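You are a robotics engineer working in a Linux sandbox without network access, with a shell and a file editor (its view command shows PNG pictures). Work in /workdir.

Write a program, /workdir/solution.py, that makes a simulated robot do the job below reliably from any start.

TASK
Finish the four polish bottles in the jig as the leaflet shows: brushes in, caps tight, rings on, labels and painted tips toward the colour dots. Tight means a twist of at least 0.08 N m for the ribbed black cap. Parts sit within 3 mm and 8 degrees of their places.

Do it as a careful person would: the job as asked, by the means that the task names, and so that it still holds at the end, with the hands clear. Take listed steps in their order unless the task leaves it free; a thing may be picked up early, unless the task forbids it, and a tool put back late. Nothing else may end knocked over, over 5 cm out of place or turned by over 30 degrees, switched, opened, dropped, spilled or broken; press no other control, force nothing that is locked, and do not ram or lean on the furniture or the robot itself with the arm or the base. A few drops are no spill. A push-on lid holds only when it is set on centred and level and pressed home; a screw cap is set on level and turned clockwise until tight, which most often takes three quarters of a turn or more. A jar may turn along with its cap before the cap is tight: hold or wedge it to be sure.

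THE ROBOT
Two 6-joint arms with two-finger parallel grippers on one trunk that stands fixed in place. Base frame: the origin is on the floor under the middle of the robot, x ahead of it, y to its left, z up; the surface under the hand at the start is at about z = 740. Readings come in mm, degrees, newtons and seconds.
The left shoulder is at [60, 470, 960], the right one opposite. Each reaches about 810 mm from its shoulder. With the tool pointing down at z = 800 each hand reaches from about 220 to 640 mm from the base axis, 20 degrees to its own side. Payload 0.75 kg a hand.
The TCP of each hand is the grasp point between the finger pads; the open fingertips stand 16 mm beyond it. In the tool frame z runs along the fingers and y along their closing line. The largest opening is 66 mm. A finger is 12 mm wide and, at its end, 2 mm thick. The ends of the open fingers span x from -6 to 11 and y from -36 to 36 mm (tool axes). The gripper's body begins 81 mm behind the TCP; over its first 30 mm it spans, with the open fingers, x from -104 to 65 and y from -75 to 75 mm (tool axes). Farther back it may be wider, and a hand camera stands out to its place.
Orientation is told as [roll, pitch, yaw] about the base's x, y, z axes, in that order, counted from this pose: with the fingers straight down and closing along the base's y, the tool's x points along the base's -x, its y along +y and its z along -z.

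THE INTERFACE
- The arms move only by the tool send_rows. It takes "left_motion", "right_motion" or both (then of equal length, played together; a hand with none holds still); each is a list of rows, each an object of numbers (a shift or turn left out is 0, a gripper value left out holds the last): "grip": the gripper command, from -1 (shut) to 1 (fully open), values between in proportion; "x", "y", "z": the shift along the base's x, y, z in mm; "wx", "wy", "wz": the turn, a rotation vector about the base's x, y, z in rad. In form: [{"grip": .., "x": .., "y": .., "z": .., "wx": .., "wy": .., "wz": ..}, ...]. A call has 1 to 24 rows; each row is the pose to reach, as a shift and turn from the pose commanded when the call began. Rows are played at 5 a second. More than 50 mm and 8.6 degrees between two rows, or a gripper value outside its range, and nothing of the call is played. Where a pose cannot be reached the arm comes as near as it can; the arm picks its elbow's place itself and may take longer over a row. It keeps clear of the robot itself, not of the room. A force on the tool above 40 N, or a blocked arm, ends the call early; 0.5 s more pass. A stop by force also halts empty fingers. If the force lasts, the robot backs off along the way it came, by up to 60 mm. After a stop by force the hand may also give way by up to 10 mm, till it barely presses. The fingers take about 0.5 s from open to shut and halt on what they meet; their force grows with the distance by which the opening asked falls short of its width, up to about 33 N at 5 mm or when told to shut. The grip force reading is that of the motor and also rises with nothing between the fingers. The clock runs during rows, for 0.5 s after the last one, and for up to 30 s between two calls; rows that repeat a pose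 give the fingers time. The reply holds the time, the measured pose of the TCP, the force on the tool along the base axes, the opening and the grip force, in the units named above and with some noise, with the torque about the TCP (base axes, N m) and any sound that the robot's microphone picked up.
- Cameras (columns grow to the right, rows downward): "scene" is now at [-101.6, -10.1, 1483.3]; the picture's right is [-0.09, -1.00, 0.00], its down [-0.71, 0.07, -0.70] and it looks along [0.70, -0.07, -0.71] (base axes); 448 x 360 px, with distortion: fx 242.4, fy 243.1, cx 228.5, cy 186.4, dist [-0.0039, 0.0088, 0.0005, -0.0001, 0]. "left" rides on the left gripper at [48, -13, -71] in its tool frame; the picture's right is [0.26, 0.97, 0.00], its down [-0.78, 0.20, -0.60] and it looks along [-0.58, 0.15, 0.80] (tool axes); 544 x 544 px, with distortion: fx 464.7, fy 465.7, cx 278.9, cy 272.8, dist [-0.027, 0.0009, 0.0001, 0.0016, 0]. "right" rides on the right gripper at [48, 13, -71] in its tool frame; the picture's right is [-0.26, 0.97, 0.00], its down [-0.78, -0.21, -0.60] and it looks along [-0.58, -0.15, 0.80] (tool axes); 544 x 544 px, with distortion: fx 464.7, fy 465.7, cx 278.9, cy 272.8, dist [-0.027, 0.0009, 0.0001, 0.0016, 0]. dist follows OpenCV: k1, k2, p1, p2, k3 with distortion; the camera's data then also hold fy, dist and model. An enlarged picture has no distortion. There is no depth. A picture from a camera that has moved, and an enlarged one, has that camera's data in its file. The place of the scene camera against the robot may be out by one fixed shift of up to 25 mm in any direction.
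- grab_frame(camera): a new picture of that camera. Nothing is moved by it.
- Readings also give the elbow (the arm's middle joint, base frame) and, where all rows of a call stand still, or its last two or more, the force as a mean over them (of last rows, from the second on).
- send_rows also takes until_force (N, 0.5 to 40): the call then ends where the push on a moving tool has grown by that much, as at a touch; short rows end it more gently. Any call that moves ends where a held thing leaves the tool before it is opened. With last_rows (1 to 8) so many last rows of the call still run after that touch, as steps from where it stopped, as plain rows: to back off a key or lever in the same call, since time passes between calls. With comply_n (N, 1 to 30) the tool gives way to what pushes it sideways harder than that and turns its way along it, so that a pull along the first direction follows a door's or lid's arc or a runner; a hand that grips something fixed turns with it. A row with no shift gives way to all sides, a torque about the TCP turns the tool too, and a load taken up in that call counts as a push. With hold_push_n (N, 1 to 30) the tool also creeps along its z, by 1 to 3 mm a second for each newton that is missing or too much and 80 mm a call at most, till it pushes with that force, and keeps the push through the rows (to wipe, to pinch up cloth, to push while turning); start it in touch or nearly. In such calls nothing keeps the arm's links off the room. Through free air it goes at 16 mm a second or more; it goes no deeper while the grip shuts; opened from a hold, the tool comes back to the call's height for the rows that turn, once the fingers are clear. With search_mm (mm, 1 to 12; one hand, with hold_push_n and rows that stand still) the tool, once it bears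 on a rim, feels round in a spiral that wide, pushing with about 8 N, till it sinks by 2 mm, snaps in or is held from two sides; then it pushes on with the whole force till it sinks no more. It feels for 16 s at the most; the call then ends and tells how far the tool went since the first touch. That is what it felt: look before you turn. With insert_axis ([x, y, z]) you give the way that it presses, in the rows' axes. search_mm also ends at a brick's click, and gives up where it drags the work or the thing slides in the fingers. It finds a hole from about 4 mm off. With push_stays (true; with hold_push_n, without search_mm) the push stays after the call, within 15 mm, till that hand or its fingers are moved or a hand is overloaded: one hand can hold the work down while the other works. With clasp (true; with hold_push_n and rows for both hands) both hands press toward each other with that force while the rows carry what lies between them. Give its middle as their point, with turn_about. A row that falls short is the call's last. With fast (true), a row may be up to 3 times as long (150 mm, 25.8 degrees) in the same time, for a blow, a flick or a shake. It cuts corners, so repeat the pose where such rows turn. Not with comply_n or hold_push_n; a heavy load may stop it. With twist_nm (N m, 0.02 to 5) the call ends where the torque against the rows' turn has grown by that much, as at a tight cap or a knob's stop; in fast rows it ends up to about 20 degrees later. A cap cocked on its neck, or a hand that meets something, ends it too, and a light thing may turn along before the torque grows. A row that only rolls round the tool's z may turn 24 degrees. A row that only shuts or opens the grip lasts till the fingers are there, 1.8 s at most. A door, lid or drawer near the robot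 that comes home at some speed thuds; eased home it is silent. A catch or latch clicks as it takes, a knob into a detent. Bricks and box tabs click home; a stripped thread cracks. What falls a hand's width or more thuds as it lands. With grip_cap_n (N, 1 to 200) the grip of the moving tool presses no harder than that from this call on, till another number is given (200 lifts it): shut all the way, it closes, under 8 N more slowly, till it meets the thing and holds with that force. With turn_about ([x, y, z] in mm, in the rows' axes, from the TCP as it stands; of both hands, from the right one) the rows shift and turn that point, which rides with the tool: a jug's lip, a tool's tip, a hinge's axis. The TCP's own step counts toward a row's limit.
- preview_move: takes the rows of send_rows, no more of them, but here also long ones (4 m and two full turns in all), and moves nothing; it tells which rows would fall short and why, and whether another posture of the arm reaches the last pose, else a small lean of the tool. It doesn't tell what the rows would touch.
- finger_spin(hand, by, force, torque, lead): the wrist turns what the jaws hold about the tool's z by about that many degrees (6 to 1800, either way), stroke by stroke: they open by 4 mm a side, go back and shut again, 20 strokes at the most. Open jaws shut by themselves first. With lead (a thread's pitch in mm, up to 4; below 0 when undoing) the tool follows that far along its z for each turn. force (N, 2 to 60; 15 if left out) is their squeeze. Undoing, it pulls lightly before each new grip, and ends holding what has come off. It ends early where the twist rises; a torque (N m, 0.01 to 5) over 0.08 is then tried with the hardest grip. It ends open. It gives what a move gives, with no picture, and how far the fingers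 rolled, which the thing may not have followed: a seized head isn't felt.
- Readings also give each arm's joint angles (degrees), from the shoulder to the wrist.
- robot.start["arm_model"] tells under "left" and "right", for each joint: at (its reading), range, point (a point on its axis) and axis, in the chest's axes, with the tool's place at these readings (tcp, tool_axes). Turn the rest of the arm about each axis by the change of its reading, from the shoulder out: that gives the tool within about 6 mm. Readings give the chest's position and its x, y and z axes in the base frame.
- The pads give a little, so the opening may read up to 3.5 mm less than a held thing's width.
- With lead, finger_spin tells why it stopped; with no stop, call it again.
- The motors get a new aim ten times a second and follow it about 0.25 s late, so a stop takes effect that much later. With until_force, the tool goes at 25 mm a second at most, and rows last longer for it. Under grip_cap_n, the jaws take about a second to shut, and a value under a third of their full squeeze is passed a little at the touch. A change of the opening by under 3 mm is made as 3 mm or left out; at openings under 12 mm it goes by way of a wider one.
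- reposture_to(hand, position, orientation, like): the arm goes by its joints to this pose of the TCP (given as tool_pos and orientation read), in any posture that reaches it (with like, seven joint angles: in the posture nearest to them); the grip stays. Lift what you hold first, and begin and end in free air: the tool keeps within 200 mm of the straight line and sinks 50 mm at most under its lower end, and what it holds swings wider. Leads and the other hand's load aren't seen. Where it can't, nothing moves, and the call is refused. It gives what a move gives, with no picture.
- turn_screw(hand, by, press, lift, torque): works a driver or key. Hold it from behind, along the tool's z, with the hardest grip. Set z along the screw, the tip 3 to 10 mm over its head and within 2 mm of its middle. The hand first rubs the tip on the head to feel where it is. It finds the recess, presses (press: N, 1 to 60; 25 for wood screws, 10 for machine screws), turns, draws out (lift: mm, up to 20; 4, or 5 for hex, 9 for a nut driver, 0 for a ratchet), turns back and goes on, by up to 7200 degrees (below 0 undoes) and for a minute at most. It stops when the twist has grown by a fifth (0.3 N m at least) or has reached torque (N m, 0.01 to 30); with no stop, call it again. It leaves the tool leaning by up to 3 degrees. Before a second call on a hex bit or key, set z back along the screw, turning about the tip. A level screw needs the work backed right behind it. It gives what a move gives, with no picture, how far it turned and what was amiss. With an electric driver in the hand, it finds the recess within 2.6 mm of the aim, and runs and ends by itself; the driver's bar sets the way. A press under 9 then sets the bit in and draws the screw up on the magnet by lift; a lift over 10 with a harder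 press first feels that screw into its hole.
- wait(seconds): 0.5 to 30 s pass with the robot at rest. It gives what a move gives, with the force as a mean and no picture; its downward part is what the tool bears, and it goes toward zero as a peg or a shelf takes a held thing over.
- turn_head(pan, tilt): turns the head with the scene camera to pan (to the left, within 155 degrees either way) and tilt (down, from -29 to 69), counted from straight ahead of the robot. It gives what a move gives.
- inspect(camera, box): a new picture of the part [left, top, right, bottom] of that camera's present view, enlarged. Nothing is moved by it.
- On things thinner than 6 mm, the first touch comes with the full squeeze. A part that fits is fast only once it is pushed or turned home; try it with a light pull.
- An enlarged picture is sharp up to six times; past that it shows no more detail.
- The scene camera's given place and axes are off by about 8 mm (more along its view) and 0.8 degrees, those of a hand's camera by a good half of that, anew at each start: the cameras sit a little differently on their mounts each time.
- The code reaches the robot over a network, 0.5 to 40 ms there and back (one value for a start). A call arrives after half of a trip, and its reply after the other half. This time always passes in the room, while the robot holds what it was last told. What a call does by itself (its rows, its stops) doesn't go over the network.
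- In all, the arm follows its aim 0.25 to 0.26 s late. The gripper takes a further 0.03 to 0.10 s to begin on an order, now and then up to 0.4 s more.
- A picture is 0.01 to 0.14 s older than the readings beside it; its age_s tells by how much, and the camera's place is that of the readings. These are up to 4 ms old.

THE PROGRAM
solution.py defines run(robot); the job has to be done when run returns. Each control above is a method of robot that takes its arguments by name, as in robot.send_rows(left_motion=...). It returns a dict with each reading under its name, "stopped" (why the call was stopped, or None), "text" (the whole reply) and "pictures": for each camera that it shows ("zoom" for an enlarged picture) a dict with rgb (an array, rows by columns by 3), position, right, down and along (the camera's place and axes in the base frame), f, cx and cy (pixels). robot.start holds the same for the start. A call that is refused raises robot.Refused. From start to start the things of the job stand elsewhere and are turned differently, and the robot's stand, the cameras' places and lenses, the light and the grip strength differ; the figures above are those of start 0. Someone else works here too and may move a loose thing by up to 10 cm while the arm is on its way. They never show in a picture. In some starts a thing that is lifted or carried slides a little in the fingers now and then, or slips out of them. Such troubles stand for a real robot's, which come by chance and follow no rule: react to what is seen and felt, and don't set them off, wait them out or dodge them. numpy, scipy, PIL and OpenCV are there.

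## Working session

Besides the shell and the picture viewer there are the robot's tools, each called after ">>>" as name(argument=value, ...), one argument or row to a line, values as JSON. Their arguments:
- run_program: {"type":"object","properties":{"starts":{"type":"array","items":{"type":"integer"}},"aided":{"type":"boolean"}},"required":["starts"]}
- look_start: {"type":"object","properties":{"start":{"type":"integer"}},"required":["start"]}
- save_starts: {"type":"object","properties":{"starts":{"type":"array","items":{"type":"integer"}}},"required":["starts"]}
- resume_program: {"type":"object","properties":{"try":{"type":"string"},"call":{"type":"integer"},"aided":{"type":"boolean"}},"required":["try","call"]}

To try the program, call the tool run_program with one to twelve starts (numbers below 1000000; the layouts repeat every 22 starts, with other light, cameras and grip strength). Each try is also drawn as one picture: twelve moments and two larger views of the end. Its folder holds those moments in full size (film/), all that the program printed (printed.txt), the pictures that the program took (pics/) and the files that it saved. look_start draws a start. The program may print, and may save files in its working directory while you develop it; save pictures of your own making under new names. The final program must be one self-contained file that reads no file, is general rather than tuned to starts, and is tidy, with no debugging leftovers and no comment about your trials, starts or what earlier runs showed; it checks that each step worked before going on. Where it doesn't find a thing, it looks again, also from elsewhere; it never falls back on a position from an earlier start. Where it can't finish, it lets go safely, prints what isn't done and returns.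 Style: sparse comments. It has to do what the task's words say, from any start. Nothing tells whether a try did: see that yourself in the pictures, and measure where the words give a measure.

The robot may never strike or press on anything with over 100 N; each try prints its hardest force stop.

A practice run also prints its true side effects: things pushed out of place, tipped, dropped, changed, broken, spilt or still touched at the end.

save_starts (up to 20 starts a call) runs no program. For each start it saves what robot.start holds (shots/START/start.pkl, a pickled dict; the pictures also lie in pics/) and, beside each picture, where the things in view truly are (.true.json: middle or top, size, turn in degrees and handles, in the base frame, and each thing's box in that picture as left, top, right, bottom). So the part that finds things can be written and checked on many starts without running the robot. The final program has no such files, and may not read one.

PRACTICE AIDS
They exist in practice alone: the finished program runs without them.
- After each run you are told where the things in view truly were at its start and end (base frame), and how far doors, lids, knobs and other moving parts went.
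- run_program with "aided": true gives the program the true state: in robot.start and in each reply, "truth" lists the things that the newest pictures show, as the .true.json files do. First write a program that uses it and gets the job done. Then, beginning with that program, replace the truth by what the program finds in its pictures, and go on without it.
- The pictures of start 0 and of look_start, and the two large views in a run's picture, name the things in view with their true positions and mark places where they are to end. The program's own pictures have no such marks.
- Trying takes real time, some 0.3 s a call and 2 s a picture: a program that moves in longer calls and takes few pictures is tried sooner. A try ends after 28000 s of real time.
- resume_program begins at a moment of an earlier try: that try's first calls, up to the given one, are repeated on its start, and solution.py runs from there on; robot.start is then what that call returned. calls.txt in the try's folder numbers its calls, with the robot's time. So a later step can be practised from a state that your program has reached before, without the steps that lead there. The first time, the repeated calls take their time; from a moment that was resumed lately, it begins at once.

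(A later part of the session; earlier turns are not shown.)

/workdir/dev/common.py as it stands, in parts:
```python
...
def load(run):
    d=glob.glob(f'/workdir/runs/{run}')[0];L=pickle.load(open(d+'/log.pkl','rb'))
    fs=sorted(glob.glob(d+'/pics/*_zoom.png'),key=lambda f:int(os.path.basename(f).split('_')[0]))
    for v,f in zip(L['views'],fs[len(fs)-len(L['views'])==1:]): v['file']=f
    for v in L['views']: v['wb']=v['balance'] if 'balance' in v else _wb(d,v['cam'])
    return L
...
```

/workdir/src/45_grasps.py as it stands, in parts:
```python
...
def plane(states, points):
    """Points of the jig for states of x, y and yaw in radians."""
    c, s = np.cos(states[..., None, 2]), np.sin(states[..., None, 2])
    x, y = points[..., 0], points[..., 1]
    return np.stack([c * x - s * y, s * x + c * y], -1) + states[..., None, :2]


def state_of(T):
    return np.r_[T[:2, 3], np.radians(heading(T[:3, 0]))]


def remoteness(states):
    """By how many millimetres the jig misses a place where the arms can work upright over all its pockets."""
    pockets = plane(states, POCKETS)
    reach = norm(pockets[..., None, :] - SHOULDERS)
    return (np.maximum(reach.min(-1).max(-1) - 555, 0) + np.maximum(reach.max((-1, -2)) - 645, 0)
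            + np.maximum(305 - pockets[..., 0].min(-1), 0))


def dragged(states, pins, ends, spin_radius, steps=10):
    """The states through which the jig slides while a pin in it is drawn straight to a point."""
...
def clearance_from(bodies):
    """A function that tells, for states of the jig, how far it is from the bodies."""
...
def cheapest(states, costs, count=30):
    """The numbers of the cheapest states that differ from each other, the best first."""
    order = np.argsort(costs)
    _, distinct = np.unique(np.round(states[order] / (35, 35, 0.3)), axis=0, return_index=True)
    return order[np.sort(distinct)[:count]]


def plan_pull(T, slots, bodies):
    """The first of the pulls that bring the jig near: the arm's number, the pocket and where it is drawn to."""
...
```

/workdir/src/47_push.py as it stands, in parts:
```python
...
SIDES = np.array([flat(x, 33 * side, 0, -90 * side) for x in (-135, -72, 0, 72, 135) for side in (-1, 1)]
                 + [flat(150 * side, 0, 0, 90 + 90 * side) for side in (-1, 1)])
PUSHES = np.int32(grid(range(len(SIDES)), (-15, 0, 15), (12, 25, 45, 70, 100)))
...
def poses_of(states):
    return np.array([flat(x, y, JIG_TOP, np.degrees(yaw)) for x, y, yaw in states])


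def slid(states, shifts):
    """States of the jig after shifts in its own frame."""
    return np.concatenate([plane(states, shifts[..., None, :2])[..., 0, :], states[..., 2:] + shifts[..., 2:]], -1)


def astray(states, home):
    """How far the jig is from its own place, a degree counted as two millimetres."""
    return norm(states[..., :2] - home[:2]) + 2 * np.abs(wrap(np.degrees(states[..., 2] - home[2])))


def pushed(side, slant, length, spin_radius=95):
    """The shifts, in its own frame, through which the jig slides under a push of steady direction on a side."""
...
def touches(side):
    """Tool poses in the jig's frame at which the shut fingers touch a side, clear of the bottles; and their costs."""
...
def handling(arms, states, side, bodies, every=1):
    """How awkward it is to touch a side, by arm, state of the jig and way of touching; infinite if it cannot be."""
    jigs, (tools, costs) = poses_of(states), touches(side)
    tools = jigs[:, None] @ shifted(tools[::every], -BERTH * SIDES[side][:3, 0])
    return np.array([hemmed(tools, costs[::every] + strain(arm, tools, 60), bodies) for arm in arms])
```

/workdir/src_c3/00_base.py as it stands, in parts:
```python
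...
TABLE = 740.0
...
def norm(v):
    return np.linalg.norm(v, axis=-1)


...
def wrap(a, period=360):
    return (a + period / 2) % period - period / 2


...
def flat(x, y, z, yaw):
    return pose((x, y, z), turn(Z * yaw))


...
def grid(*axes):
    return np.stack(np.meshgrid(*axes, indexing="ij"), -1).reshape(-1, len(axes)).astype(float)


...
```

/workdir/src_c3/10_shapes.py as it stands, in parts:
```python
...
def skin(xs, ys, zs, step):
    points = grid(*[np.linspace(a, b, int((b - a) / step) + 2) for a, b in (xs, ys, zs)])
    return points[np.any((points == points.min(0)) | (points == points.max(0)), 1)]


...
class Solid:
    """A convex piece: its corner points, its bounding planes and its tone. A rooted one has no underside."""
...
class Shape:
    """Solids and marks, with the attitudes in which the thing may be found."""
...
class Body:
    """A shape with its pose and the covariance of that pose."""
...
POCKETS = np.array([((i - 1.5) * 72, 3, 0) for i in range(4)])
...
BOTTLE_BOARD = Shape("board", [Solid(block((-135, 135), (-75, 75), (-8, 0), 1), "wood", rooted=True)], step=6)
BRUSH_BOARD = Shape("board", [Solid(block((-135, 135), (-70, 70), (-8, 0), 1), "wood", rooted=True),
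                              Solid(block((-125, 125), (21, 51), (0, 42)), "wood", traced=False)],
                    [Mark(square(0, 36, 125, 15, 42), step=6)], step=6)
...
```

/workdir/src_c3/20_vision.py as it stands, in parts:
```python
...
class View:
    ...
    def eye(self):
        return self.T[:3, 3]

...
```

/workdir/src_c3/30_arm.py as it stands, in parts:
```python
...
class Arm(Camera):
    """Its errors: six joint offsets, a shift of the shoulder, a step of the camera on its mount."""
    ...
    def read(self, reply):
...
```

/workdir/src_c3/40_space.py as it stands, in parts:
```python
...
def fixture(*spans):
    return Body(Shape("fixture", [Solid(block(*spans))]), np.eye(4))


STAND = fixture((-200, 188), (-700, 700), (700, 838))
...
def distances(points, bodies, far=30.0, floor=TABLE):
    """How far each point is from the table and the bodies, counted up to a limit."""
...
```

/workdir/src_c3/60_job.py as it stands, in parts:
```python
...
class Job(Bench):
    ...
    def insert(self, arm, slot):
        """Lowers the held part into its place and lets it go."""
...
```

```bash
cd /workdir && cat >> src/47_push.py <<'E'


def plan_push(arms, T, home, bodies):
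    """The first of the pushes that bring the jig home: the arm, the side, the tool's pose on the jig and the shifts."""
    clearance, shifts = clearance_from(bodies), np.array([pushed(*push) for push in PUSHES])
    states, spent, firsts, best = state_of(T)[None], np.zeros(1), [None], (astray(state_of(T), home), None)
    for _ in range(5):
        ease = np.array([handling(arms, states, side, bodies, 3).min((0, 2)) for side in range(len(SIDES))])
        push, parent = np.nonzero(np.isfinite(ease[PUSHES[:, 0]]))
        tracks = slid(states[parent, None], shifts[push])
        squeeze = np.maximum(np.minimum(clearance(states), 18)[parent, None] - clearance(tracks), 0).mean(1)
        spent = spent[parent] + 4 + 0.02 * PUSHES[push, 2] + 0.1 * np.abs(PUSHES[push, 1]) + 8 * squeeze
        left, options = astray(tracks[:, -1], home), []
        for i in cheapest(tracks[:, -1], spent + left + 2 * ease[PUSHES[push, 0], parent], 50):
            side = PUSHES[push[i], 0]
            costs = handling(arms, tracks[i, ::4], side, bodies).max(1)
            number, way = np.unravel_index(costs.argmin(), costs.shape)
            if np.isfinite(costs.min()):
                first = firsts[parent[i]] or (arms[number], side, touches(side)[0][way], shifts[push[i]])
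                options.append((spent[i] + 2 * costs.min() + left[i], tracks[i, -1], left[i], first))
        options = sorted(options, key=lambda option: option[0])[:20]
        if not options:
            break
        totals, states, left, firsts = zip(*options)
        states, spent = np.array(states), np.subtract(totals, left)
        best = min(best, (totals[0], firsts[0]), key=lambda option: option[0])
    return best[1]
E
cat > dev/simpush.py <<'E'
import sys,time; sys.path.insert(0,'/workdir/dev')
exec(open('/workdir/dev/common.py').read())
class R: start=pickle.load(open('shots/0/start.pkl','rb'))
arms=[Arm(R,'left'),Arm(R,'right')]
boards=[Body(BOTTLE_BOARD,flat(576,310,748,-90)),Body(BRUSH_BOARD,flat(576,-245,748,90))]
back,left,right=740,340,-450
leaflet = np.vstack([grid((x, 950), (-700, left), [z]) for x, z in ((back, TABLE), (back + 130, 1000))])
fix=[STAND,Body(Shape("fixture", [Solid(leaflet)]), np.eye(4)),fixture((200, 800), (-700, right - 15), (700, 830)),fixture((-200, 950), (left + 285, 900), (700, 1400))]
def true_push(st,side,shifts,c,cof):
    # sticking contact follows the planned path of the contact point
    pin=SIDES[side][:2,3]; path=plane(slid(st,shifts),pin[None])[:,0]
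    s=np.r_[plane(st,cof[None])[0],st[2]][None]
    for p in path[1:]: s=dragged(s,(pin-cof)[None],p[None],c,3)[-1]
    return np.r_[plane(s[0],-cof[None])[0],s[0,2]]
for s in map(int,sys.argv[1:]):
    rng=np.random.default_rng(s)
    t=[t for t in json.load(open(f'shots/{s%22}/pics/000_scene.true.json'))['things'] if t['name']=='capping jig'][0]
    home=st=np.r_[t['centre'][:2],np.radians(t['yaw'])]
    n=0
    while remoteness(st)>(20 if n else 30) and n<7:
        _,slot,end=plan_pull(poses_of([st])[0],range(4),boards+[STAND]); st=dragged(st[None],POCKETS[[slot]],end[None],95)[-1,0]; n+=1
    c=rng.uniform(75,130); out=f'{s} home {home[:2]} {np.degrees(home[2]):.0f} near {st[:2].round()} {np.degrees(st[2]):.0f} c {c:.0f}:'
    t0=time.time(); cl=clearance_from(boards+fix); least=99
    for k in range(12):
        if astray(st,home)<20: break
        p=plan_push(arms,poses_of([st])[0],home,boards+fix)
        if not p: break
        arm,side,tool,shifts=p
        way=[i for i,x in enumerate(touches(side)[0]) if np.allclose(x,tool)][0]
        st=true_push(st,side,shifts,c,rng.normal(0,(8,2))); least=min(least,cl(st))
        out+=f' {arm.name[0]}{side}/{norm(np.diff(plane(shifts,SIDES[side][None,:2,3])[:,0],axis=0)).sum():.0f}({22-touches(side)[1][way]/5*16:.0f})'
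    print(out,f'=> {norm(st[:2]-home[:2]):.0f} mm {wrap(np.degrees(st[2]-home[2])):.0f} deg; least {least:.0f}; {time.time()-t0:.0f}s',flush=True)
E
(python3 dev/simpush.py 0 1 2 3 4 5 6 7 8 9 10 > /tmp/a.txt 2>&1 &  python3 dev/simpush.py 11 12 13 14 15 16 17 18 19 20 21 > /tmp/b.txt 2>&1; wait); cat /tmp/a.txt /tmp/b.txt
```

```text
0 home [527.  71.] -37 near [327.  19.] -77 c 110: r6/100(16) r6/70(21) l10/100(22) r4/45(22) => 1 mm -3 deg; least 29; 9s
1 home [538. 131.] 13 near [341. -18.] 75 c 103: l7/100(21) r10/100(22) r10/100(22) r0/70(21) l10/45(22) l3/25(21) => 1 mm -1 deg; least 0; 12s
2 home [552.  -5.] 156 near [330.  24.] 102 c 89: r3/70(21) r3/100(22) l11/100(18) l11/45(22) => 5 mm -3 deg; least 25; 8s
3 home [566.  30.] -90 near [355.  11.] -75 c 80: r4/70(21) l2/100(22) r11/12(22) l4/100(22) => 7 mm 4 deg; least 0; 6s
4 home [544. -64.] -171 near [351.  24.] -245 c 127: r3/100(21) l6/100(22) r3/70(21) l11/100(19) l6/70(22) r11/25(22) r11/12(22) => 3 mm -7 deg; least 6; 13s
5 home [530.  61.] 42 near [354. -21.] 67 c 119: l7/100(21) r10/70(22) r10/100(22) => 7 mm -9 deg; least 11; 8s
6 home [566. -39.] -6 near [347.  11.] -74 c 105: r6/100(21) l1/100(22) l10/100(18) l10/12(22) r4/12(21) r10/100(22) => 3 mm -1 deg; least 20; 11s
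7 home [548. -37.] 168 near [356.  27.] 114 c 109: r3/100(21) l11/100(22) l11/100(22) r11/12(22) r7/25(21) => 4 mm -0 deg; least 11; 9s
8 home [553.  94.] -6 near [334.   5.] 91 c 93: l7/100(20) l7/100(21) r10/70(22) r2/100(21) l10/70(22) => 2 mm -4 deg; least 34; 9s
9 home [555.  -5.] -131 near [326.   7.] -96 c 123: l2/100(16) l2/100(21) r11/100(22) r8/12(22) l4/25(21) => 9 mm -3 deg; least 17; 9s
10 home [537. -16.] 148 near [352.  21.] 115 c 128: r5/70(21) r3/100(22) l6/45(22) l11/100(22) l8/25(22) l11/25(22) r7/25(22) => 8 mm 11 deg; least 17; 14s
11 home [553.  70.] 142 near [350.  22.] 115 c 82: r3/100(21) r5/100(22) l9/25(21) l11/100(22) => 7 mm 3 deg; least 29; 9s
12 home [552.   1.] 83 near [338. -18.] 79 c 89: r5/100(21) l7/100(22) r10/100(22) l11/45(22) r1/70(21) => 3 mm -0 deg; least 0; 10s
13 home [524. 127.] -9 near [329.   7.] -78 c 123: r8/100(21) r6/100(21) r6/100(18) l10/70(22) l10/25(22) => 13 mm -1 deg; least 14; 9s
14 home [528.  -9.] 99 near [340.   9.] 110 c 121: l11/100(22) r5/100(21) l8/45(21) r10/25(22) r5/70(22) => 2 mm -3 deg; least 0; 9s
15 home [532.  67.] 42 near [352. -25.] 68 c 113: l7/100(21) r10/45(22) r10/100(22) => 33 mm -4 deg; least 14; 7s
16 home [547. -53.] -168 near [353.  20.] -247 c 106: r3/100(21) l6/70(22) r3/25(21) l11/70(19) l11/100(22) l8/70(22) => 6 mm -2 deg; least 11; 11s
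17 home [567.  20.] 147 near [351.  18.] 110 c 121: l5/100(21) r3/100(22) l11/100(22) l11/25(22) => 9 mm -2 deg; least 14; 7s
18 home [593. 189.] 2 near [361. -15.] 65 c 97: l7/100(21) r10/100(22) r10/100(22) r2/100(21) l2/45(16) l4/100(11) l3/100(22) => 7 mm -2 deg; least 0; 12s
19 home [541.   1.] 71 near [359. -28.] 66 c 98: r5/100(21) r10/100(22) l5/70(22) => 8 mm -5 deg; least 0; 6s
20 home [544.  99.] -39 near [337.  25.] -67 c 90: r4/100(16) r8/100(20) l10/45(22) r4/70(22) => 14 mm 4 deg; least 19; 9s
21 home [578.  59.] 82 near [349.   3.] 95 c 118: l7/70(21) r3/70(22) r10/100(22) l11/100(22) l5/100(22) r10/100(22) l7/45(21) => 5 mm 3 deg; least 0; 13s
```

```bash
cd /workdir && python3 - <<'E'
p='src/47_push.py'; s=open(p).read()
s=s.replace("""        squeeze = np.maximum(np.minimum(clearance(states), 18)[parent, None] - clearance(tracks), 0).mean(1)
        spent = spent[parent] + 4 + 0.02 * PUSHES[push, 2] + 0.1 * np.abs(PUSHES[push, 1]) + 8 * squeeze
""","""        wanted = np.minimum(clearance(states), 20)[parent, None] + PUSHES[push, 2:] * np.linspace(0, 0.25, 9)
        squeeze = np.maximum(wanted - clearance(tracks), 0).max(1)
        spent = spent[parent] + 4 + 0.02 * PUSHES[push, 2] + 0.1 * np.abs(PUSHES[push, 1]) + 2 * squeeze
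""")
open(p,'w').write(s)
p='dev/simpush.py'; s=open(p).read()
s=s.replace("least=min(least,cl(st))","least=min(least,distances(np.c_[plane(st,skin((-150,150),(-33,33),(0,1),4)[:,:2]),np.full(len(skin((-150,150),(-33,33),(0,1),4)),744.)],boards+fix,60,-np.inf).min())")
open(p,'w').write(s)
E
(python3 dev/simpush.py $(seq 0 21) > /tmp/a.txt 2>&1 &  python3 dev/simpush.py $(seq 22 43) > /tmp/b.txt 2>&1; wait); cat /tmp/a.txt /tmp/b.txt | cut -c1-230
```

```text
0 home [527.  71.] -37 near [327.  19.] -77 c 110: r6/100(16) r4/70(21) r8/70(22) l10/70(22) => 7 mm 2 deg; least 40; 9s
1 home [538. 131.] 13 near [341. -18.] 75 c 103: l7/100(21) r10/100(22) r10/45(22) r10/45(22) l10/25(22) l10/25(22) => 43 mm -2 deg; least 30; 13s
2 home [552.  -5.] 156 near [330.  24.] 102 c 89: r3/100(21) r5/100(22) l8/70(22) l11/100(22) l11/45(22) => 17 mm 0 deg; least 33; 10s
3 home [566.  30.] -90 near [355.  11.] -75 c 80: l4/45(21) l2/70(21) l4/12(22) l4/100(22) l4/25(22) => 3 mm -3 deg; least -4; 9s
4 home [544. -64.] -171 near [351.  24.] -245 c 127: r3/100(21) r1/70(21) l11/100(22) l11/45(22) l6/70(22) l8/25(22) => 16 mm -1 deg; least 21; 12s
5 home [530.  61.] 42 near [354. -21.] 67 c 119: l7/100(21) r10/100(22) r10/45(22) r10/25(22) r10/12(22) => 25 mm -8 deg; least 28; 14s
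6 home [566. -39.] -6 near [347.  11.] -74 c 105: r6/100(21) r6/100(21) l10/100(22) l3/100(22) l5/25(22) r10/12(22) => 7 mm 1 deg; least 29; 13s
7 home [548. -37.] 168 near [356.  27.] 114 c 109: r3/100(21) l11/70(22) l8/70(22) r11/25(20) l11/25(22) l11/45(22) l11/45(22) => 6 mm 2 deg; least 28; 15s
8 home [553.  94.] -6 near [334.   5.] 91 c 93: l7/100(20) l7/100(21) r10/70(22) r10/70(22) r2/70(21) l10/12(22) => 7 mm 0 deg; least 41; 12s
9 home [555.  -5.] -131 near [326.   7.] -96 c 123: l2/100(16) l2/100(21) r11/70(22) l6/25(21) r11/25(22) => 22 mm -2 deg; least 25; 13s
10 home [537. -16.] 148 near [352.  21.] 115 c 128: r5/70(21) r3/100(22) l11/100(22) l11/25(22) => 41 mm 1 deg; least 25; 10s
11 home [553.  70.] 142 near [350.  22.] 115 c 82: r3/100(21) r5/70(22) l11/100(22) l7/25(22) => 13 mm 2 deg; least 29; 8s
12 home [552.   1.] 83 near [338. -18.] 79 c 89: r5/100(21) l5/25(22) => 91 mm -3 deg; least 25; 7s
13 home [524. 127.] -9 near [329.   7.] -78 c 123: r6/100(16) r6/100(21) l3/100(22) r4/70(21) l10/100(22) r2/25(22) r4/45(21) l0/12(22) => 12 mm 0 deg; least 21; 16s
14 home [528.  -9.] 99 near [340.   9.] 110 c 121: l7/100(16) r5/25(22) r5/12(22) => 76 mm -10 deg; least 22; 9s
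15 home [532.  67.] 42 near [352. -25.] 68 c 113: l7/100(21) r10/100(22) r10/70(22) r10/12(22) r10/12(22) => 21 mm -12 deg; least 24; 13s
16 home [547. -53.] -168 near [353.  20.] -247 c 106: r3/70(21) r3/100(22) l11/100(22) l6/100(22) l8/25(22) l8/12(22) => 7 mm -2 deg; least 21; 12s
17 home [567.  20.] 147 near [351.  18.] 110 c 121: r1/100(22) r5/100(22) l11/100(22) l11/12(22) r5/25(22) l11/25(22) => 3 mm 3 deg; least 22; 12s
18 home [593. 189.] 2 near [361. -15.] 65 c 97: l9/100(21) r10/100(18) r10/70(22) r2/70(22) l10/45(22) => 99 mm -1 deg; least 29; 12s
19 home [541.   1.] 71 near [359. -28.] 66 c 98: r5/70(21) r10/70(22) l7/45(21) l5/12(22) r10/12(22) => 49 mm -2 deg; least 19; 14s
20 home [544.  99.] -39 near [337.  25.] -67 c 90: r4/100(16) r6/45(21) r6/70(21) r4/12(22) l10/45(22) r4/12(22) => 18 mm 1 deg; least 18; 12s
21 home [578.  59.] 82 near [349.   3.] 95 c 118: l5/70(21) l7/25(21) l5/100(22) l5/45(22) => 5 mm -0 deg; least -4; 9s
22 home [527.  71.] -37 near [327.  19.] -77 c 95: r6/100(16) l4/100(22) l10/70(22) => 11 mm -3 deg; least 39; 7s
23 home [538. 131.] 13 near [341. -18.] 75 c 113: l7/100(21) l9/70(21) r10/70(22) r2/100(21) l10/70(22) => 53 mm 1 deg; least 35; 12s
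24 home [552.  -5.] 156 near [330.  24.] 102 c 93: r3/100(21) r5/100(22) l6/100(22) l11/70(22) l11/45(22) => 6 mm -0 deg; least 29; 10s
25 home [566.  30.] -90 near [355.  11.] -75 c 84: l4/45(21) l2/45(21) l4/70(22) l4/70(22) => 7 mm -0 deg; least -4; 8s
26 home [544. -64.] -171 near [351.  24.] -245 c 102: r3/100(21) r3/70(22) l11/100(22) l6/100(22) l4/25(22) l8/25(22) => 16 mm -4 deg; least 23; 14s
27 home [530.  61.] 42 near [354. -21.] 67 c 113: l7/100(21) r10/100(22) r10/45(22) r10/25(22) r10/12(22) => 39 mm -2 deg; least 28; 13s
28 home [566. -39.] -6 near [347.  11.] -74 c 122: r6/100(21) r6/70(21) l10/100(22) l10/70(22) l10/25(22) l10/12(22) => 10 mm -3 deg; least 22; 13s
29 home [548. -37.] 168 near [356.  27.] 114 c 78: r3/100(21) l11/100(19) l11/70(22) l11/45(22) l6/25(22) l6/25(22) => 8 mm 6 deg; least 28; 12s
30 home [553.  94.] -6 near [334.   5.] 91 c 88: l7/100(20) l7/100(21) r10/100(22) r2/100(21) l10/25(22) => 20 mm 1 deg; least 48; 12s
31 home [555.  -5.] -131 near [326.   7.] -96 c 125: l2/100(16) l2/100(21) r11/70(22) r11/45(22) r11/25(22) l4/12(21) => 20 mm -3 deg; least 21; 15s
32 home [537. -16.] 148 near [352.  21.] 115 c 84: r5/70(21) r3/100(22) l11/70(22) l11/45(22) l11/25(22) => 40 mm 0 deg; least 29; 13s
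33 home [553.  70.] 142 near [350.  22.] 115 c 99: r3/100(21) r5/70(22) l11/100(22) r5/25(22) => 2 mm 4 deg; least 26; 8s
34 home [552.   1.] 83 near [338. -18.] 79 c 75: r5/100(21) r3/45(22) r3/12(22) => 88 mm -1 deg; least 17; 8s
35 home [524. 127.] -9 near [329.   7.] -78 c 94: r6/100(16) r6/70(21) r6/70(22) l10/70(20) r4/25(21) => 12 mm -1 deg; least 22; 10s
36 home [528.  -9.] 99 near [340.   9.] 110 c 85: l7/100(16) r3/45(22) r5/12(22) => 89 mm -5 deg; least 24; 9s
37 home [532.  67.] 42 near [352. -25.] 68 c 114: l7/100(21) r10/100(22) l3/45(22) r10/45(22) r10/25(22) r10/12(22) => 40 mm -2 deg; least 27; 15s
38 home [547. -53.] -168 near [353.  20.] -247 c 102: r3/70(21) r1/70(21) l11/100(18) l11/70(22) l8/70(22) l6/12(22) => 13 mm -1 deg; least 28; 12s
39 home [567.  20.] 147 near [351.  18.] 110 c 103: r1/100(22) r5/100(22) l11/70(22) l11/45(22) l11/25(22) => 10 mm 3 deg; least 32; 11s
40 home [593. 189.] 2 near [361. -15.] 65 c 115: l9/100(21) r10/100(20) r10/70(22) l10/45(22) r2/45(22) l10/25(22) => 89 mm 2 deg; least 27; 14s
41 home [541.   1.] 71 near [359. -28.] 66 c 127: r5/70(21) r10/70(22) l9/70(21) r10/25(22) => 40 mm -10 deg; least 23; 12s
42 home [544.  99.] -39 near [337.  25.] -67 c 118: r4/100(16) r6/100(21) l10/45(22) r6/25(22) => 19 mm 3 deg; least 22; 10s
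43 home [578.  59.] 82 near [349.   3.] 95 c 111: l5/70(21) r10/45(22) l7/25(21) l5/100(22) l7/45(21) => 7 mm 6 deg; least -4; 12s
```

```bash
cd /workdir && sed -i 's/flat(576,310,748,-90)/flat(576,310,748,0)/; s/flat(576,-245,748,90)/flat(576,-245,748,0)/' dev/simpush.py && (python3 dev/simpush.py $(seq 0 21) > /tmp/a.txt 2>&1 &  python3 dev/simpush.py $(seq 22 43) > /tmp/b.txt 2>&1; wait); cat /tmp/a.txt /tmp/b.txt | cut -c1-230
```

```text
0 home [527.  71.] -37 near [327.  19.] -77 c 110: r4/100(16) r6/45(21) r6/100(22) l10/45(22) => 7 mm 1 deg; least 24; 9s
1 home [538. 131.] 13 near [341. -18.] 75 c 103: l7/100(21) r10/100(22) r10/100(22) r2/70(21) => 14 mm 1 deg; least 37; 8s
2 home [552.  -5.] 156 near [330.  24.] 102 c 89: r5/70(21) r3/70(21) r3/70(22) l11/70(22) l11/45(22) => 1 mm -1 deg; least 38; 10s
3 home [566.  30.] -90 near [359.  20.] -60 c 80: l2/100(16) l4/70(22) l4/70(22) => 3 mm 5 deg; least 45; 6s
4 home [544. -64.] -171 near [353.  25.] -247 c 127: r3/100(21) l11/100(22) r1/45(22) l11/100(22) l8/70(22) => 13 mm -1 deg; least 41; 11s
5 home [530.  61.] 42 near [354. -21.] 67 c 119: r10/100(22) l3/70(21) l7/70(21) l7/25(21) r10/70(22) => 8 mm 3 deg; least 42; 11s
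6 home [566. -39.] -6 near [347.  27.] -63 c 105: r6/100(21) l10/100(22) l10/70(22) l10/45(22) l10/12(22) => 7 mm -3 deg; least 26; 10s
7 home [548. -37.] 168 near [358.  19.] 110 c 109: r3/100(21) r5/45(22) l11/100(22) l11/70(22) => 4 mm -4 deg; least 41; 8s
8 home [553.  94.] -6 near [343.  14.] -66 c 93: r6/100(21) r6/100(20) l10/100(20) l10/25(22) => 10 mm 0 deg; least 39; 8s
9 home [555.  -5.] -131 near [329. -12.] -98 c 123: l0/100(18) l2/100(21) r11/70(22) r11/70(22) l4/25(21) => 3 mm 0 deg; least 33; 10s
10 home [537. -16.] 148 near [352.  21.] 115 c 128: r5/70(21) r1/100(22) l11/45(22) l11/70(22) => 2 mm -4 deg; least 44; 8s
11 home [553.  70.] 142 near [350.  22.] 115 c 82: r3/100(21) r5/100(22) l11/100(22) l11/25(22) => 8 mm -2 deg; least 50; 8s
12 home [552.   1.] 83 near [322.   8.] 100 c 89: r5/100(20) l7/70(22) l5/70(22) l5/12(22) => 9 mm -2 deg; least 29; 8s
13 home [524. 127.] -9 near [364. -36.] 58 c 123: r10/100(22) r10/100(20) l9/45(22) l10/100(22) l0/45(22) l5/25(22) => 6 mm 0 deg; least 30; 12s
14 home [528.  -9.] 99 near [359.  19.] 111 c 121: r5/100(21) l7/70(22) l11/25(22) r3/12(22) => 17 mm -0 deg; least 28; 8s
15 home [532.  67.] 42 near [352. -25.] 68 c 113: r10/100(22) l5/100(21) r10/70(22) l7/12(21) r10/25(22) => 0 mm 0 deg; least 43; 11s
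16 home [547. -53.] -168 near [346. -25.] -114 c 106: l2/100(21) r11/100(22) l2/100(21) r11/45(22) => 5 mm 5 deg; least 37; 8s
17 home [567.  20.] 147 near [351.  18.] 110 c 121: r5/100(21) r3/100(22) l11/70(22) l11/12(22) r5/25(22) => 5 mm -1 deg; least 25; 10s
18 home [593. 189.] 2 near [367. -37.] 63 c 97: r10/100(22) r10/100(22) l10/70(22) r2/45(22) l10/45(22) l10/25(22) => 47 mm 0 deg; least 31; 15s
19 home [541.   1.] 71 near [335.  -6.] 80 c 98: l7/70(21) r10/70(22) l5/70(21) l5/45(22) r3/25(22) => 4 mm -1 deg; least 28; 11s
20 home [544.  99.] -39 near [337.  25.] -67 c 90: r6/100(21) r4/100(21) l10/70(22) l10/25(22) r4/12(22) => 11 mm -0 deg; least 26; 10s
21 home [578.  59.] 82 near [359.  16.] 111 c 118: r5/70(21) l7/100(22) l7/45(21) r3/25(21) l9/45(21) => 11 mm -0 deg; least 32; 10s
22 home [527.  71.] -37 near [327.  19.] -77 c 95: r4/100(16) r4/45(22) r6/100(22) => 6 mm 0 deg; least 34; 8s
23 home [538. 131.] 13 near [341. -18.] 75 c 113: l7/100(21) r10/100(22) r10/70(22) r2/100(21) l10/70(22) l3/45(21) => 5 mm -3 deg; least 35; 13s
24 home [552.  -5.] 156 near [330.  24.] 102 c 93: r5/70(21) r5/70(22) r1/100(21) l11/100(22) => 12 mm 1 deg; least 49; 9s
25 home [566.  30.] -90 near [359.  20.] -60 c 84: l2/100(16) l4/70(22) l4/70(22) => 5 mm 4 deg; least 43; 5s
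26 home [544. -64.] -171 near [353.  25.] -247 c 102: r3/100(21) l11/100(22) l11/100(22) r11/25(22) l8/45(21) => 11 mm -2 deg; least 43; 10s
27 home [530.  61.] 42 near [354. -21.] 67 c 113: r10/100(22) l3/70(21) l7/70(21) r10/100(22) l3/45(21) => 4 mm -0 deg; least 41; 10s
28 home [566. -39.] -6 near [347.  27.] -63 c 122: r6/100(21) l10/100(22) l10/100(22) r4/25(18) l10/25(22) => 12 mm -4 deg; least 32; 9s
29 home [548. -37.] 168 near [358.  19.] 110 c 78: r3/100(21) l11/100(18) l11/45(22) l11/45(22) => 11 mm -0 deg; least 34; 8s
30 home [553.  94.] -6 near [343.  14.] -66 c 88: r6/100(21) r6/100(20) l10/100(20) l10/25(22) => 9 mm 3 deg; least 42; 8s
31 home [555.  -5.] -131 near [329. -12.] -98 c 125: l0/100(18) l2/100(21) r11/70(22) r11/100(22) l6/25(21) => 4 mm 0 deg; least 38; 10s
32 home [537. -16.] 148 near [352.  21.] 115 c 84: r5/70(21) r3/70(22) l11/100(22) => 14 mm -2 deg; least 60; 6s
33 home [553.  70.] 142 near [350.  22.] 115 c 99: r3/100(21) l5/100(22) l11/70(22) l11/25(22) => 6 mm 1 deg; least 42; 8s
34 home [552.   1.] 83 near [322.   8.] 100 c 75: r5/100(20) l5/45(22) l5/70(22) l7/25(22) => 11 mm -2 deg; least 33; 8s
35 home [524. 127.] -9 near [364. -36.] 58 c 94: r10/100(22) r10/100(20) r0/100(22) l10/70(22) => 10 mm 4 deg; least 57; 8s
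36 home [528.  -9.] 99 near [359.  19.] 111 c 85: r5/100(21) l7/70(22) l11/25(22) r5/25(22) l11/12(22) => 15 mm 0 deg; least 28; 10s
37 home [532.  67.] 42 near [352. -25.] 68 c 114: r10/100(22) l5/100(21) l9/25(22) r10/45(22) r10/45(22) => 2 mm 2 deg; least 41; 11s
38 home [547. -53.] -168 near [346. -25.] -114 c 102: l2/100(21) r11/100(20) l2/100(11) r11/45(22) => 4 mm 1 deg; least 40; 8s
39 home [567.  20.] 147 near [351.  18.] 110 c 103: r5/100(21) r3/100(22) l11/70(22) => 7 mm -5 deg; least 41; 6s
40 home [593. 189.] 2 near [367. -37.] 63 c 115: r10/100(22) l7/70(21) r10/100(22) r10/45(22) r2/100(11) l10/45(22) => 40 mm 1 deg; least 27; 14s
41 home [541.   1.] 71 near [335.  -6.] 80 c 127: l7/70(21) r10/70(22) l5/70(22) l5/45(22) l7/12(22) => 8 mm 2 deg; least 30; 11s
42 home [544.  99.] -39 near [337.  25.] -67 c 118: r6/100(21) l10/70(22) r4/70(21) r4/45(22) r4/12(22) => 8 mm 1 deg; least 26; 10s
43 home [578.  59.] 82 near [359.  16.] 111 c 111: r5/70(21) l7/100(22) l5/70(22) l9/45(21) => 16 mm 0 deg; least 38; 9s
```

```bash
cd /workdir && python3 - <<'E'
p='src/47_push.py'; s=open(p).read()
s=s.replace("np.minimum(clearance(states), 20)[parent, None] + PUSHES[push, 2:] * np.linspace(0, 0.25, 9)","np.minimum(clearance(states), 13)[parent, None] + PUSHES[push, 2:] * np.linspace(0, 0.25, 9)")
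s=s.replace("+ 2 * squeeze","+ 3 * squeeze")
s=s.replace("""    \"\"\"How far the jig is from its own place, a degree counted as two millimetres.\"\"\"
    return norm(states[..., :2] - home[:2]) + 2 * np.abs(wrap(np.degrees(states[..., 2] - home[2])))""",
"""    \"\"\"How far the jig is from its own place, in percent of the allowed 50 mm and 30 degrees.\"\"\"
    return 100 * norm((wrap(states - home, np.array([1e4, 1e4, 2 * np.pi]))) / (50, 50, np.pi / 6))""")
open(p,'w').write(s)
E
sed -i 's/astray(st,home)<20/astray(st,home)<40/' dev/simpush.py; (python3 dev/simpush.py $(seq 0 21) 62 84 > /tmp/a.txt 2>&1 &  python3 dev/simpush.py $(seq 22 43) 106 128 > /tmp/b.txt 2>&1; wait); cat /tmp/a.txt /tmp/b.txt | cut -c1-230
```

```text
0 home [527.  71.] -37 near [327.  19.] -77 c 110: r4/100(16) r6/100(21) r6/45(22) l10/25(22) => 4 mm -1 deg; least 29; 9s
1 home [538. 131.] 13 near [341. -18.] 75 c 103: l7/100(21) r10/100(22) r10/100(22) r2/70(21) => 14 mm 1 deg; least 37; 9s
2 home [552.  -5.] 156 near [330.  24.] 102 c 89: r5/100(21) r3/100(22) l11/100(22) r5/25(22) => 7 mm 1 deg; least 39; 8s
3 home [566.  30.] -90 near [359.  20.] -60 c 80: l2/100(16) l4/100(22) l2/25(22) l4/25(22) => 8 mm -3 deg; least 45; 7s
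4 home [544. -64.] -171 near [353.  25.] -247 c 127: r3/100(21) l8/100(22) l11/45(19) l11/100(22) r11/45(22) l8/70(21) r5/45(22) => 10 mm -3 deg; least 32; 14s
5 home [530.  61.] 42 near [354. -21.] 67 c 119: r10/100(22) l7/100(21) r10/100(22) l1/45(22) => 15 mm -2 deg; least 42; 8s
6 home [566. -39.] -6 near [347.  27.] -63 c 105: r6/100(21) l10/100(22) l10/12(22) l10/25(22) l10/70(22) l10/25(22) => 5 mm -3 deg; least 23; 12s
7 home [548. -37.] 168 near [358.  19.] 110 c 109: r3/100(21) r1/45(21) l11/70(22) l11/100(22) => 1 mm -4 deg; least 38; 8s
8 home [553.  94.] -6 near [343.  14.] -66 c 93: r6/100(21) r6/100(20) l10/100(20) l10/25(22) => 10 mm 0 deg; least 39; 7s
9 home [555.  -5.] -131 near [329. -12.] -98 c 123: r6/70(11) l4/100(21) l2/100(21) r9/45(22) l2/45(21) => 2 mm 3 deg; least 31; 9s
10 home [537. -16.] 148 near [352.  21.] 115 c 128: r3/100(21) l11/70(22) r3/45(22) l11/45(22) => 11 mm -5 deg; least 45; 8s
11 home [553.  70.] 142 near [350.  22.] 115 c 82: r5/100(21) r3/100(22) l11/100(22) => 5 mm 3 deg; least 43; 6s
12 home [552.   1.] 83 near [322.   8.] 100 c 89: r5/100(20) l7/70(22) l7/45(21) l5/45(22) r10/25(22) l11/25(22) => 14 mm -6 deg; least 23; 12s
13 home [524. 127.] -9 near [364. -36.] 58 c 123: r10/100(22) r10/100(20) l5/45(21) l10/100(22) l0/45(21) l9/45(20) => 5 mm 1 deg; least 30; 12s
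14 home [528.  -9.] 99 near [359.  19.] 111 c 121: l7/70(21) l5/45(22) r5/70(22) l11/12(22) => 9 mm -1 deg; least 20; 8s
15 home [532.  67.] 42 near [352. -25.] 68 c 113: l7/70(21) r10/100(22) r10/70(22) l5/25(21) r10/45(22) => 8 mm 2 deg; least 44; 11s
16 home [547. -53.] -168 near [346. -25.] -114 c 106: l2/100(21) l2/100(20) r11/100(22) r7/70(22) l8/70(22) => 3 mm 2 deg; least 39; 10s
17 home [567.  20.] 147 near [351.  18.] 110 c 121: r5/100(21) r3/100(22) l11/70(22) r5/25(22) l8/45(22) => 3 mm -2 deg; least 30; 10s
18 home [593. 189.] 2 near [367. -37.] 63 c 97: r10/100(22) r10/100(22) r2/100(22) l10/100(20) l10/25(22) => 36 mm -1 deg; least 21; 12s
19 home [541.   1.] 71 near [335.  -6.] 80 c 98: r3/100(20) l7/100(22) l5/45(22) l5/25(22) => 10 mm 4 deg; least 22; 8s
20 home [544.  99.] -39 near [337.  25.] -67 c 90: r4/100(16) r4/70(22) r8/100(22) r4/25(22) => 7 mm 5 deg; least 24; 8s
21 home [578.  59.] 82 near [359.  16.] 111 c 118: l7/100(21) l5/70(22) l5/45(22) l7/45(22) => 9 mm 0 deg; least 31; 8s
62 home [593. 189.] 2 near [367. -37.] 63 c 109: r10/100(22) r10/100(22) r10/45(22) l10/45(22) r2/45(21) l10/45(22) l10/25(22) l10/12(22) => 22 mm -1 deg; least 17; 19s
84 home [593. 189.] 2 near [367. -37.] 63 c 115: r10/100(22) r10/100(22) l7/45(21) l10/100(22) r2/70(17) l10/25(22) l10/12(22) => 23 mm -3 deg; least 14; 19s
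22 home [527.  71.] -37 near [327.  19.] -77 c 95: r4/100(16) r4/45(22) r6/100(22) => 6 mm 0 deg; least 34; 7s
23 home [538. 131.] 13 near [341. -18.] 75 c 113: l7/100(21) r10/100(22) r10/70(22) r2/70(21) l10/70(22) l5/25(21) => 2 mm -5 deg; least 26; 13s
24 home [552.  -5.] 156 near [330.  24.] 102 c 93: r5/100(21) r3/100(22) l11/100(22) l11/25(22) => 2 mm 1 deg; least 36; 8s
25 home [566.  30.] -90 near [359.  20.] -60 c 84: l2/100(16) r6/100(21) l2/70(22) r6/45(21) l0/70(21) => 4 mm 5 deg; least 41; 9s
26 home [544. -64.] -171 near [353.  25.] -247 c 102: r3/100(21) l11/100(22) l11/100(22) l8/70(22) => 18 mm -0 deg; least 47; 8s
27 home [530.  61.] 42 near [354. -21.] 67 c 113: r10/100(22) l7/100(21) l3/70(21) r10/70(22) r10/45(22) r10/25(22) r0/45(21) => 1 mm 3 deg; least 41; 14s
28 home [566. -39.] -6 near [347.  27.] -63 c 122: r6/100(21) l10/100(22) l10/100(22) r4/70(21) l5/45(22) l10/25(22) => 2 mm -1 deg; least 20; 12s
29 home [548. -37.] 168 near [358.  19.] 110 c 78: r3/100(21) l11/100(18) l6/70(22) r9/45(22) l11/45(22) l11/45(22) => 7 mm 0 deg; least 36; 12s
30 home [553.  94.] -6 near [343.  14.] -66 c 88: r6/100(21) r6/100(20) l10/100(20) l10/25(22) => 13 mm -2 deg; least 47; 8s
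31 home [555.  -5.] -131 near [329. -12.] -98 c 125: r6/70(11) l4/100(21) l0/70(21) l0/70(22) r9/12(22) l2/45(21) => 5 mm 2 deg; least 30; 12s
32 home [537. -16.] 148 near [352.  21.] 115 c 84: r3/100(21) l11/100(19) r9/70(21) l11/70(22) => 3 mm 2 deg; least 57; 9s
33 home [553.  70.] 142 near [350.  22.] 115 c 99: r5/100(21) r3/100(22) l11/45(22) r5/25(22) => 7 mm 2 deg; least 52; 8s
34 home [552.   1.] 83 near [322.   8.] 100 c 75: r5/100(20) l5/70(22) l5/45(22) l7/25(22) => 12 mm -1 deg; least 35; 8s
35 home [524. 127.] -9 near [364. -36.] 58 c 94: r10/100(22) r10/100(20) r0/100(22) l10/70(22) => 10 mm 4 deg; least 57; 8s
36 home [528.  -9.] 99 near [359.  19.] 111 c 85: l7/70(21) l5/100(22) r3/45(22) l11/25(22) => 8 mm 2 deg; least 20; 8s
37 home [532.  67.] 42 near [352. -25.] 68 c 114: l7/70(21) r10/100(22) r10/70(22) r10/45(22) l1/70(21) => 2 mm -1 deg; least 46; 11s
38 home [547. -53.] -168 near [346. -25.] -114 c 102: l2/100(21) l4/45(21) r11/100(22) l2/70(21) r11/25(22) => 4 mm 2 deg; least 41; 10s
39 home [567.  20.] 147 near [351.  18.] 110 c 103: r5/100(21) r3/100(22) l11/70(22) => 7 mm -5 deg; least 41; 6s
40 home [593. 189.] 2 near [367. -37.] 63 c 115: r10/100(22) r10/70(22) l5/25(21) l10/100(22) l10/70(22) l10/25(22) l2/25(13) l10/12(22) => 22 mm -2 deg; least 15; 18s
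41 home [541.   1.] 71 near [335.  -6.] 80 c 127: r3/100(20) l5/100(22) l7/70(22) l11/12(22) r10/45(22) l11/45(22) => 14 mm 7 deg; least 27; 12s
42 home [544.  99.] -39 near [337.  25.] -67 c 118: r4/100(16) r6/100(21) l10/45(22) r4/25(22) => 15 mm -0 deg; least 30; 8s
43 home [578.  59.] 82 near [359.  16.] 111 c 111: l7/100(21) l5/45(22) l5/70(22) l5/25(22) => 14 mm 2 deg; least 30; 8s
106 home [593. 189.] 2 near [367. -37.] 63 c 129: r10/100(22) l5/45(21) r10/100(22) r10/45(22) r2/45(21) l0/70(21) l5/25(21) l10/70(22) l10/25(22) l10/12(22) => 31 mm -0 deg; least 10; 25s
128 home [593. 189.] 2 near [367. -37.] 63 c 111: r10/100(22) r10/100(22) r2/100(22) l5/45(21) l10/100(20) l10/12(22) l10/25(22) l2/45(11) l10/12(22) => 23 mm -1 deg; least 14; 22s
```

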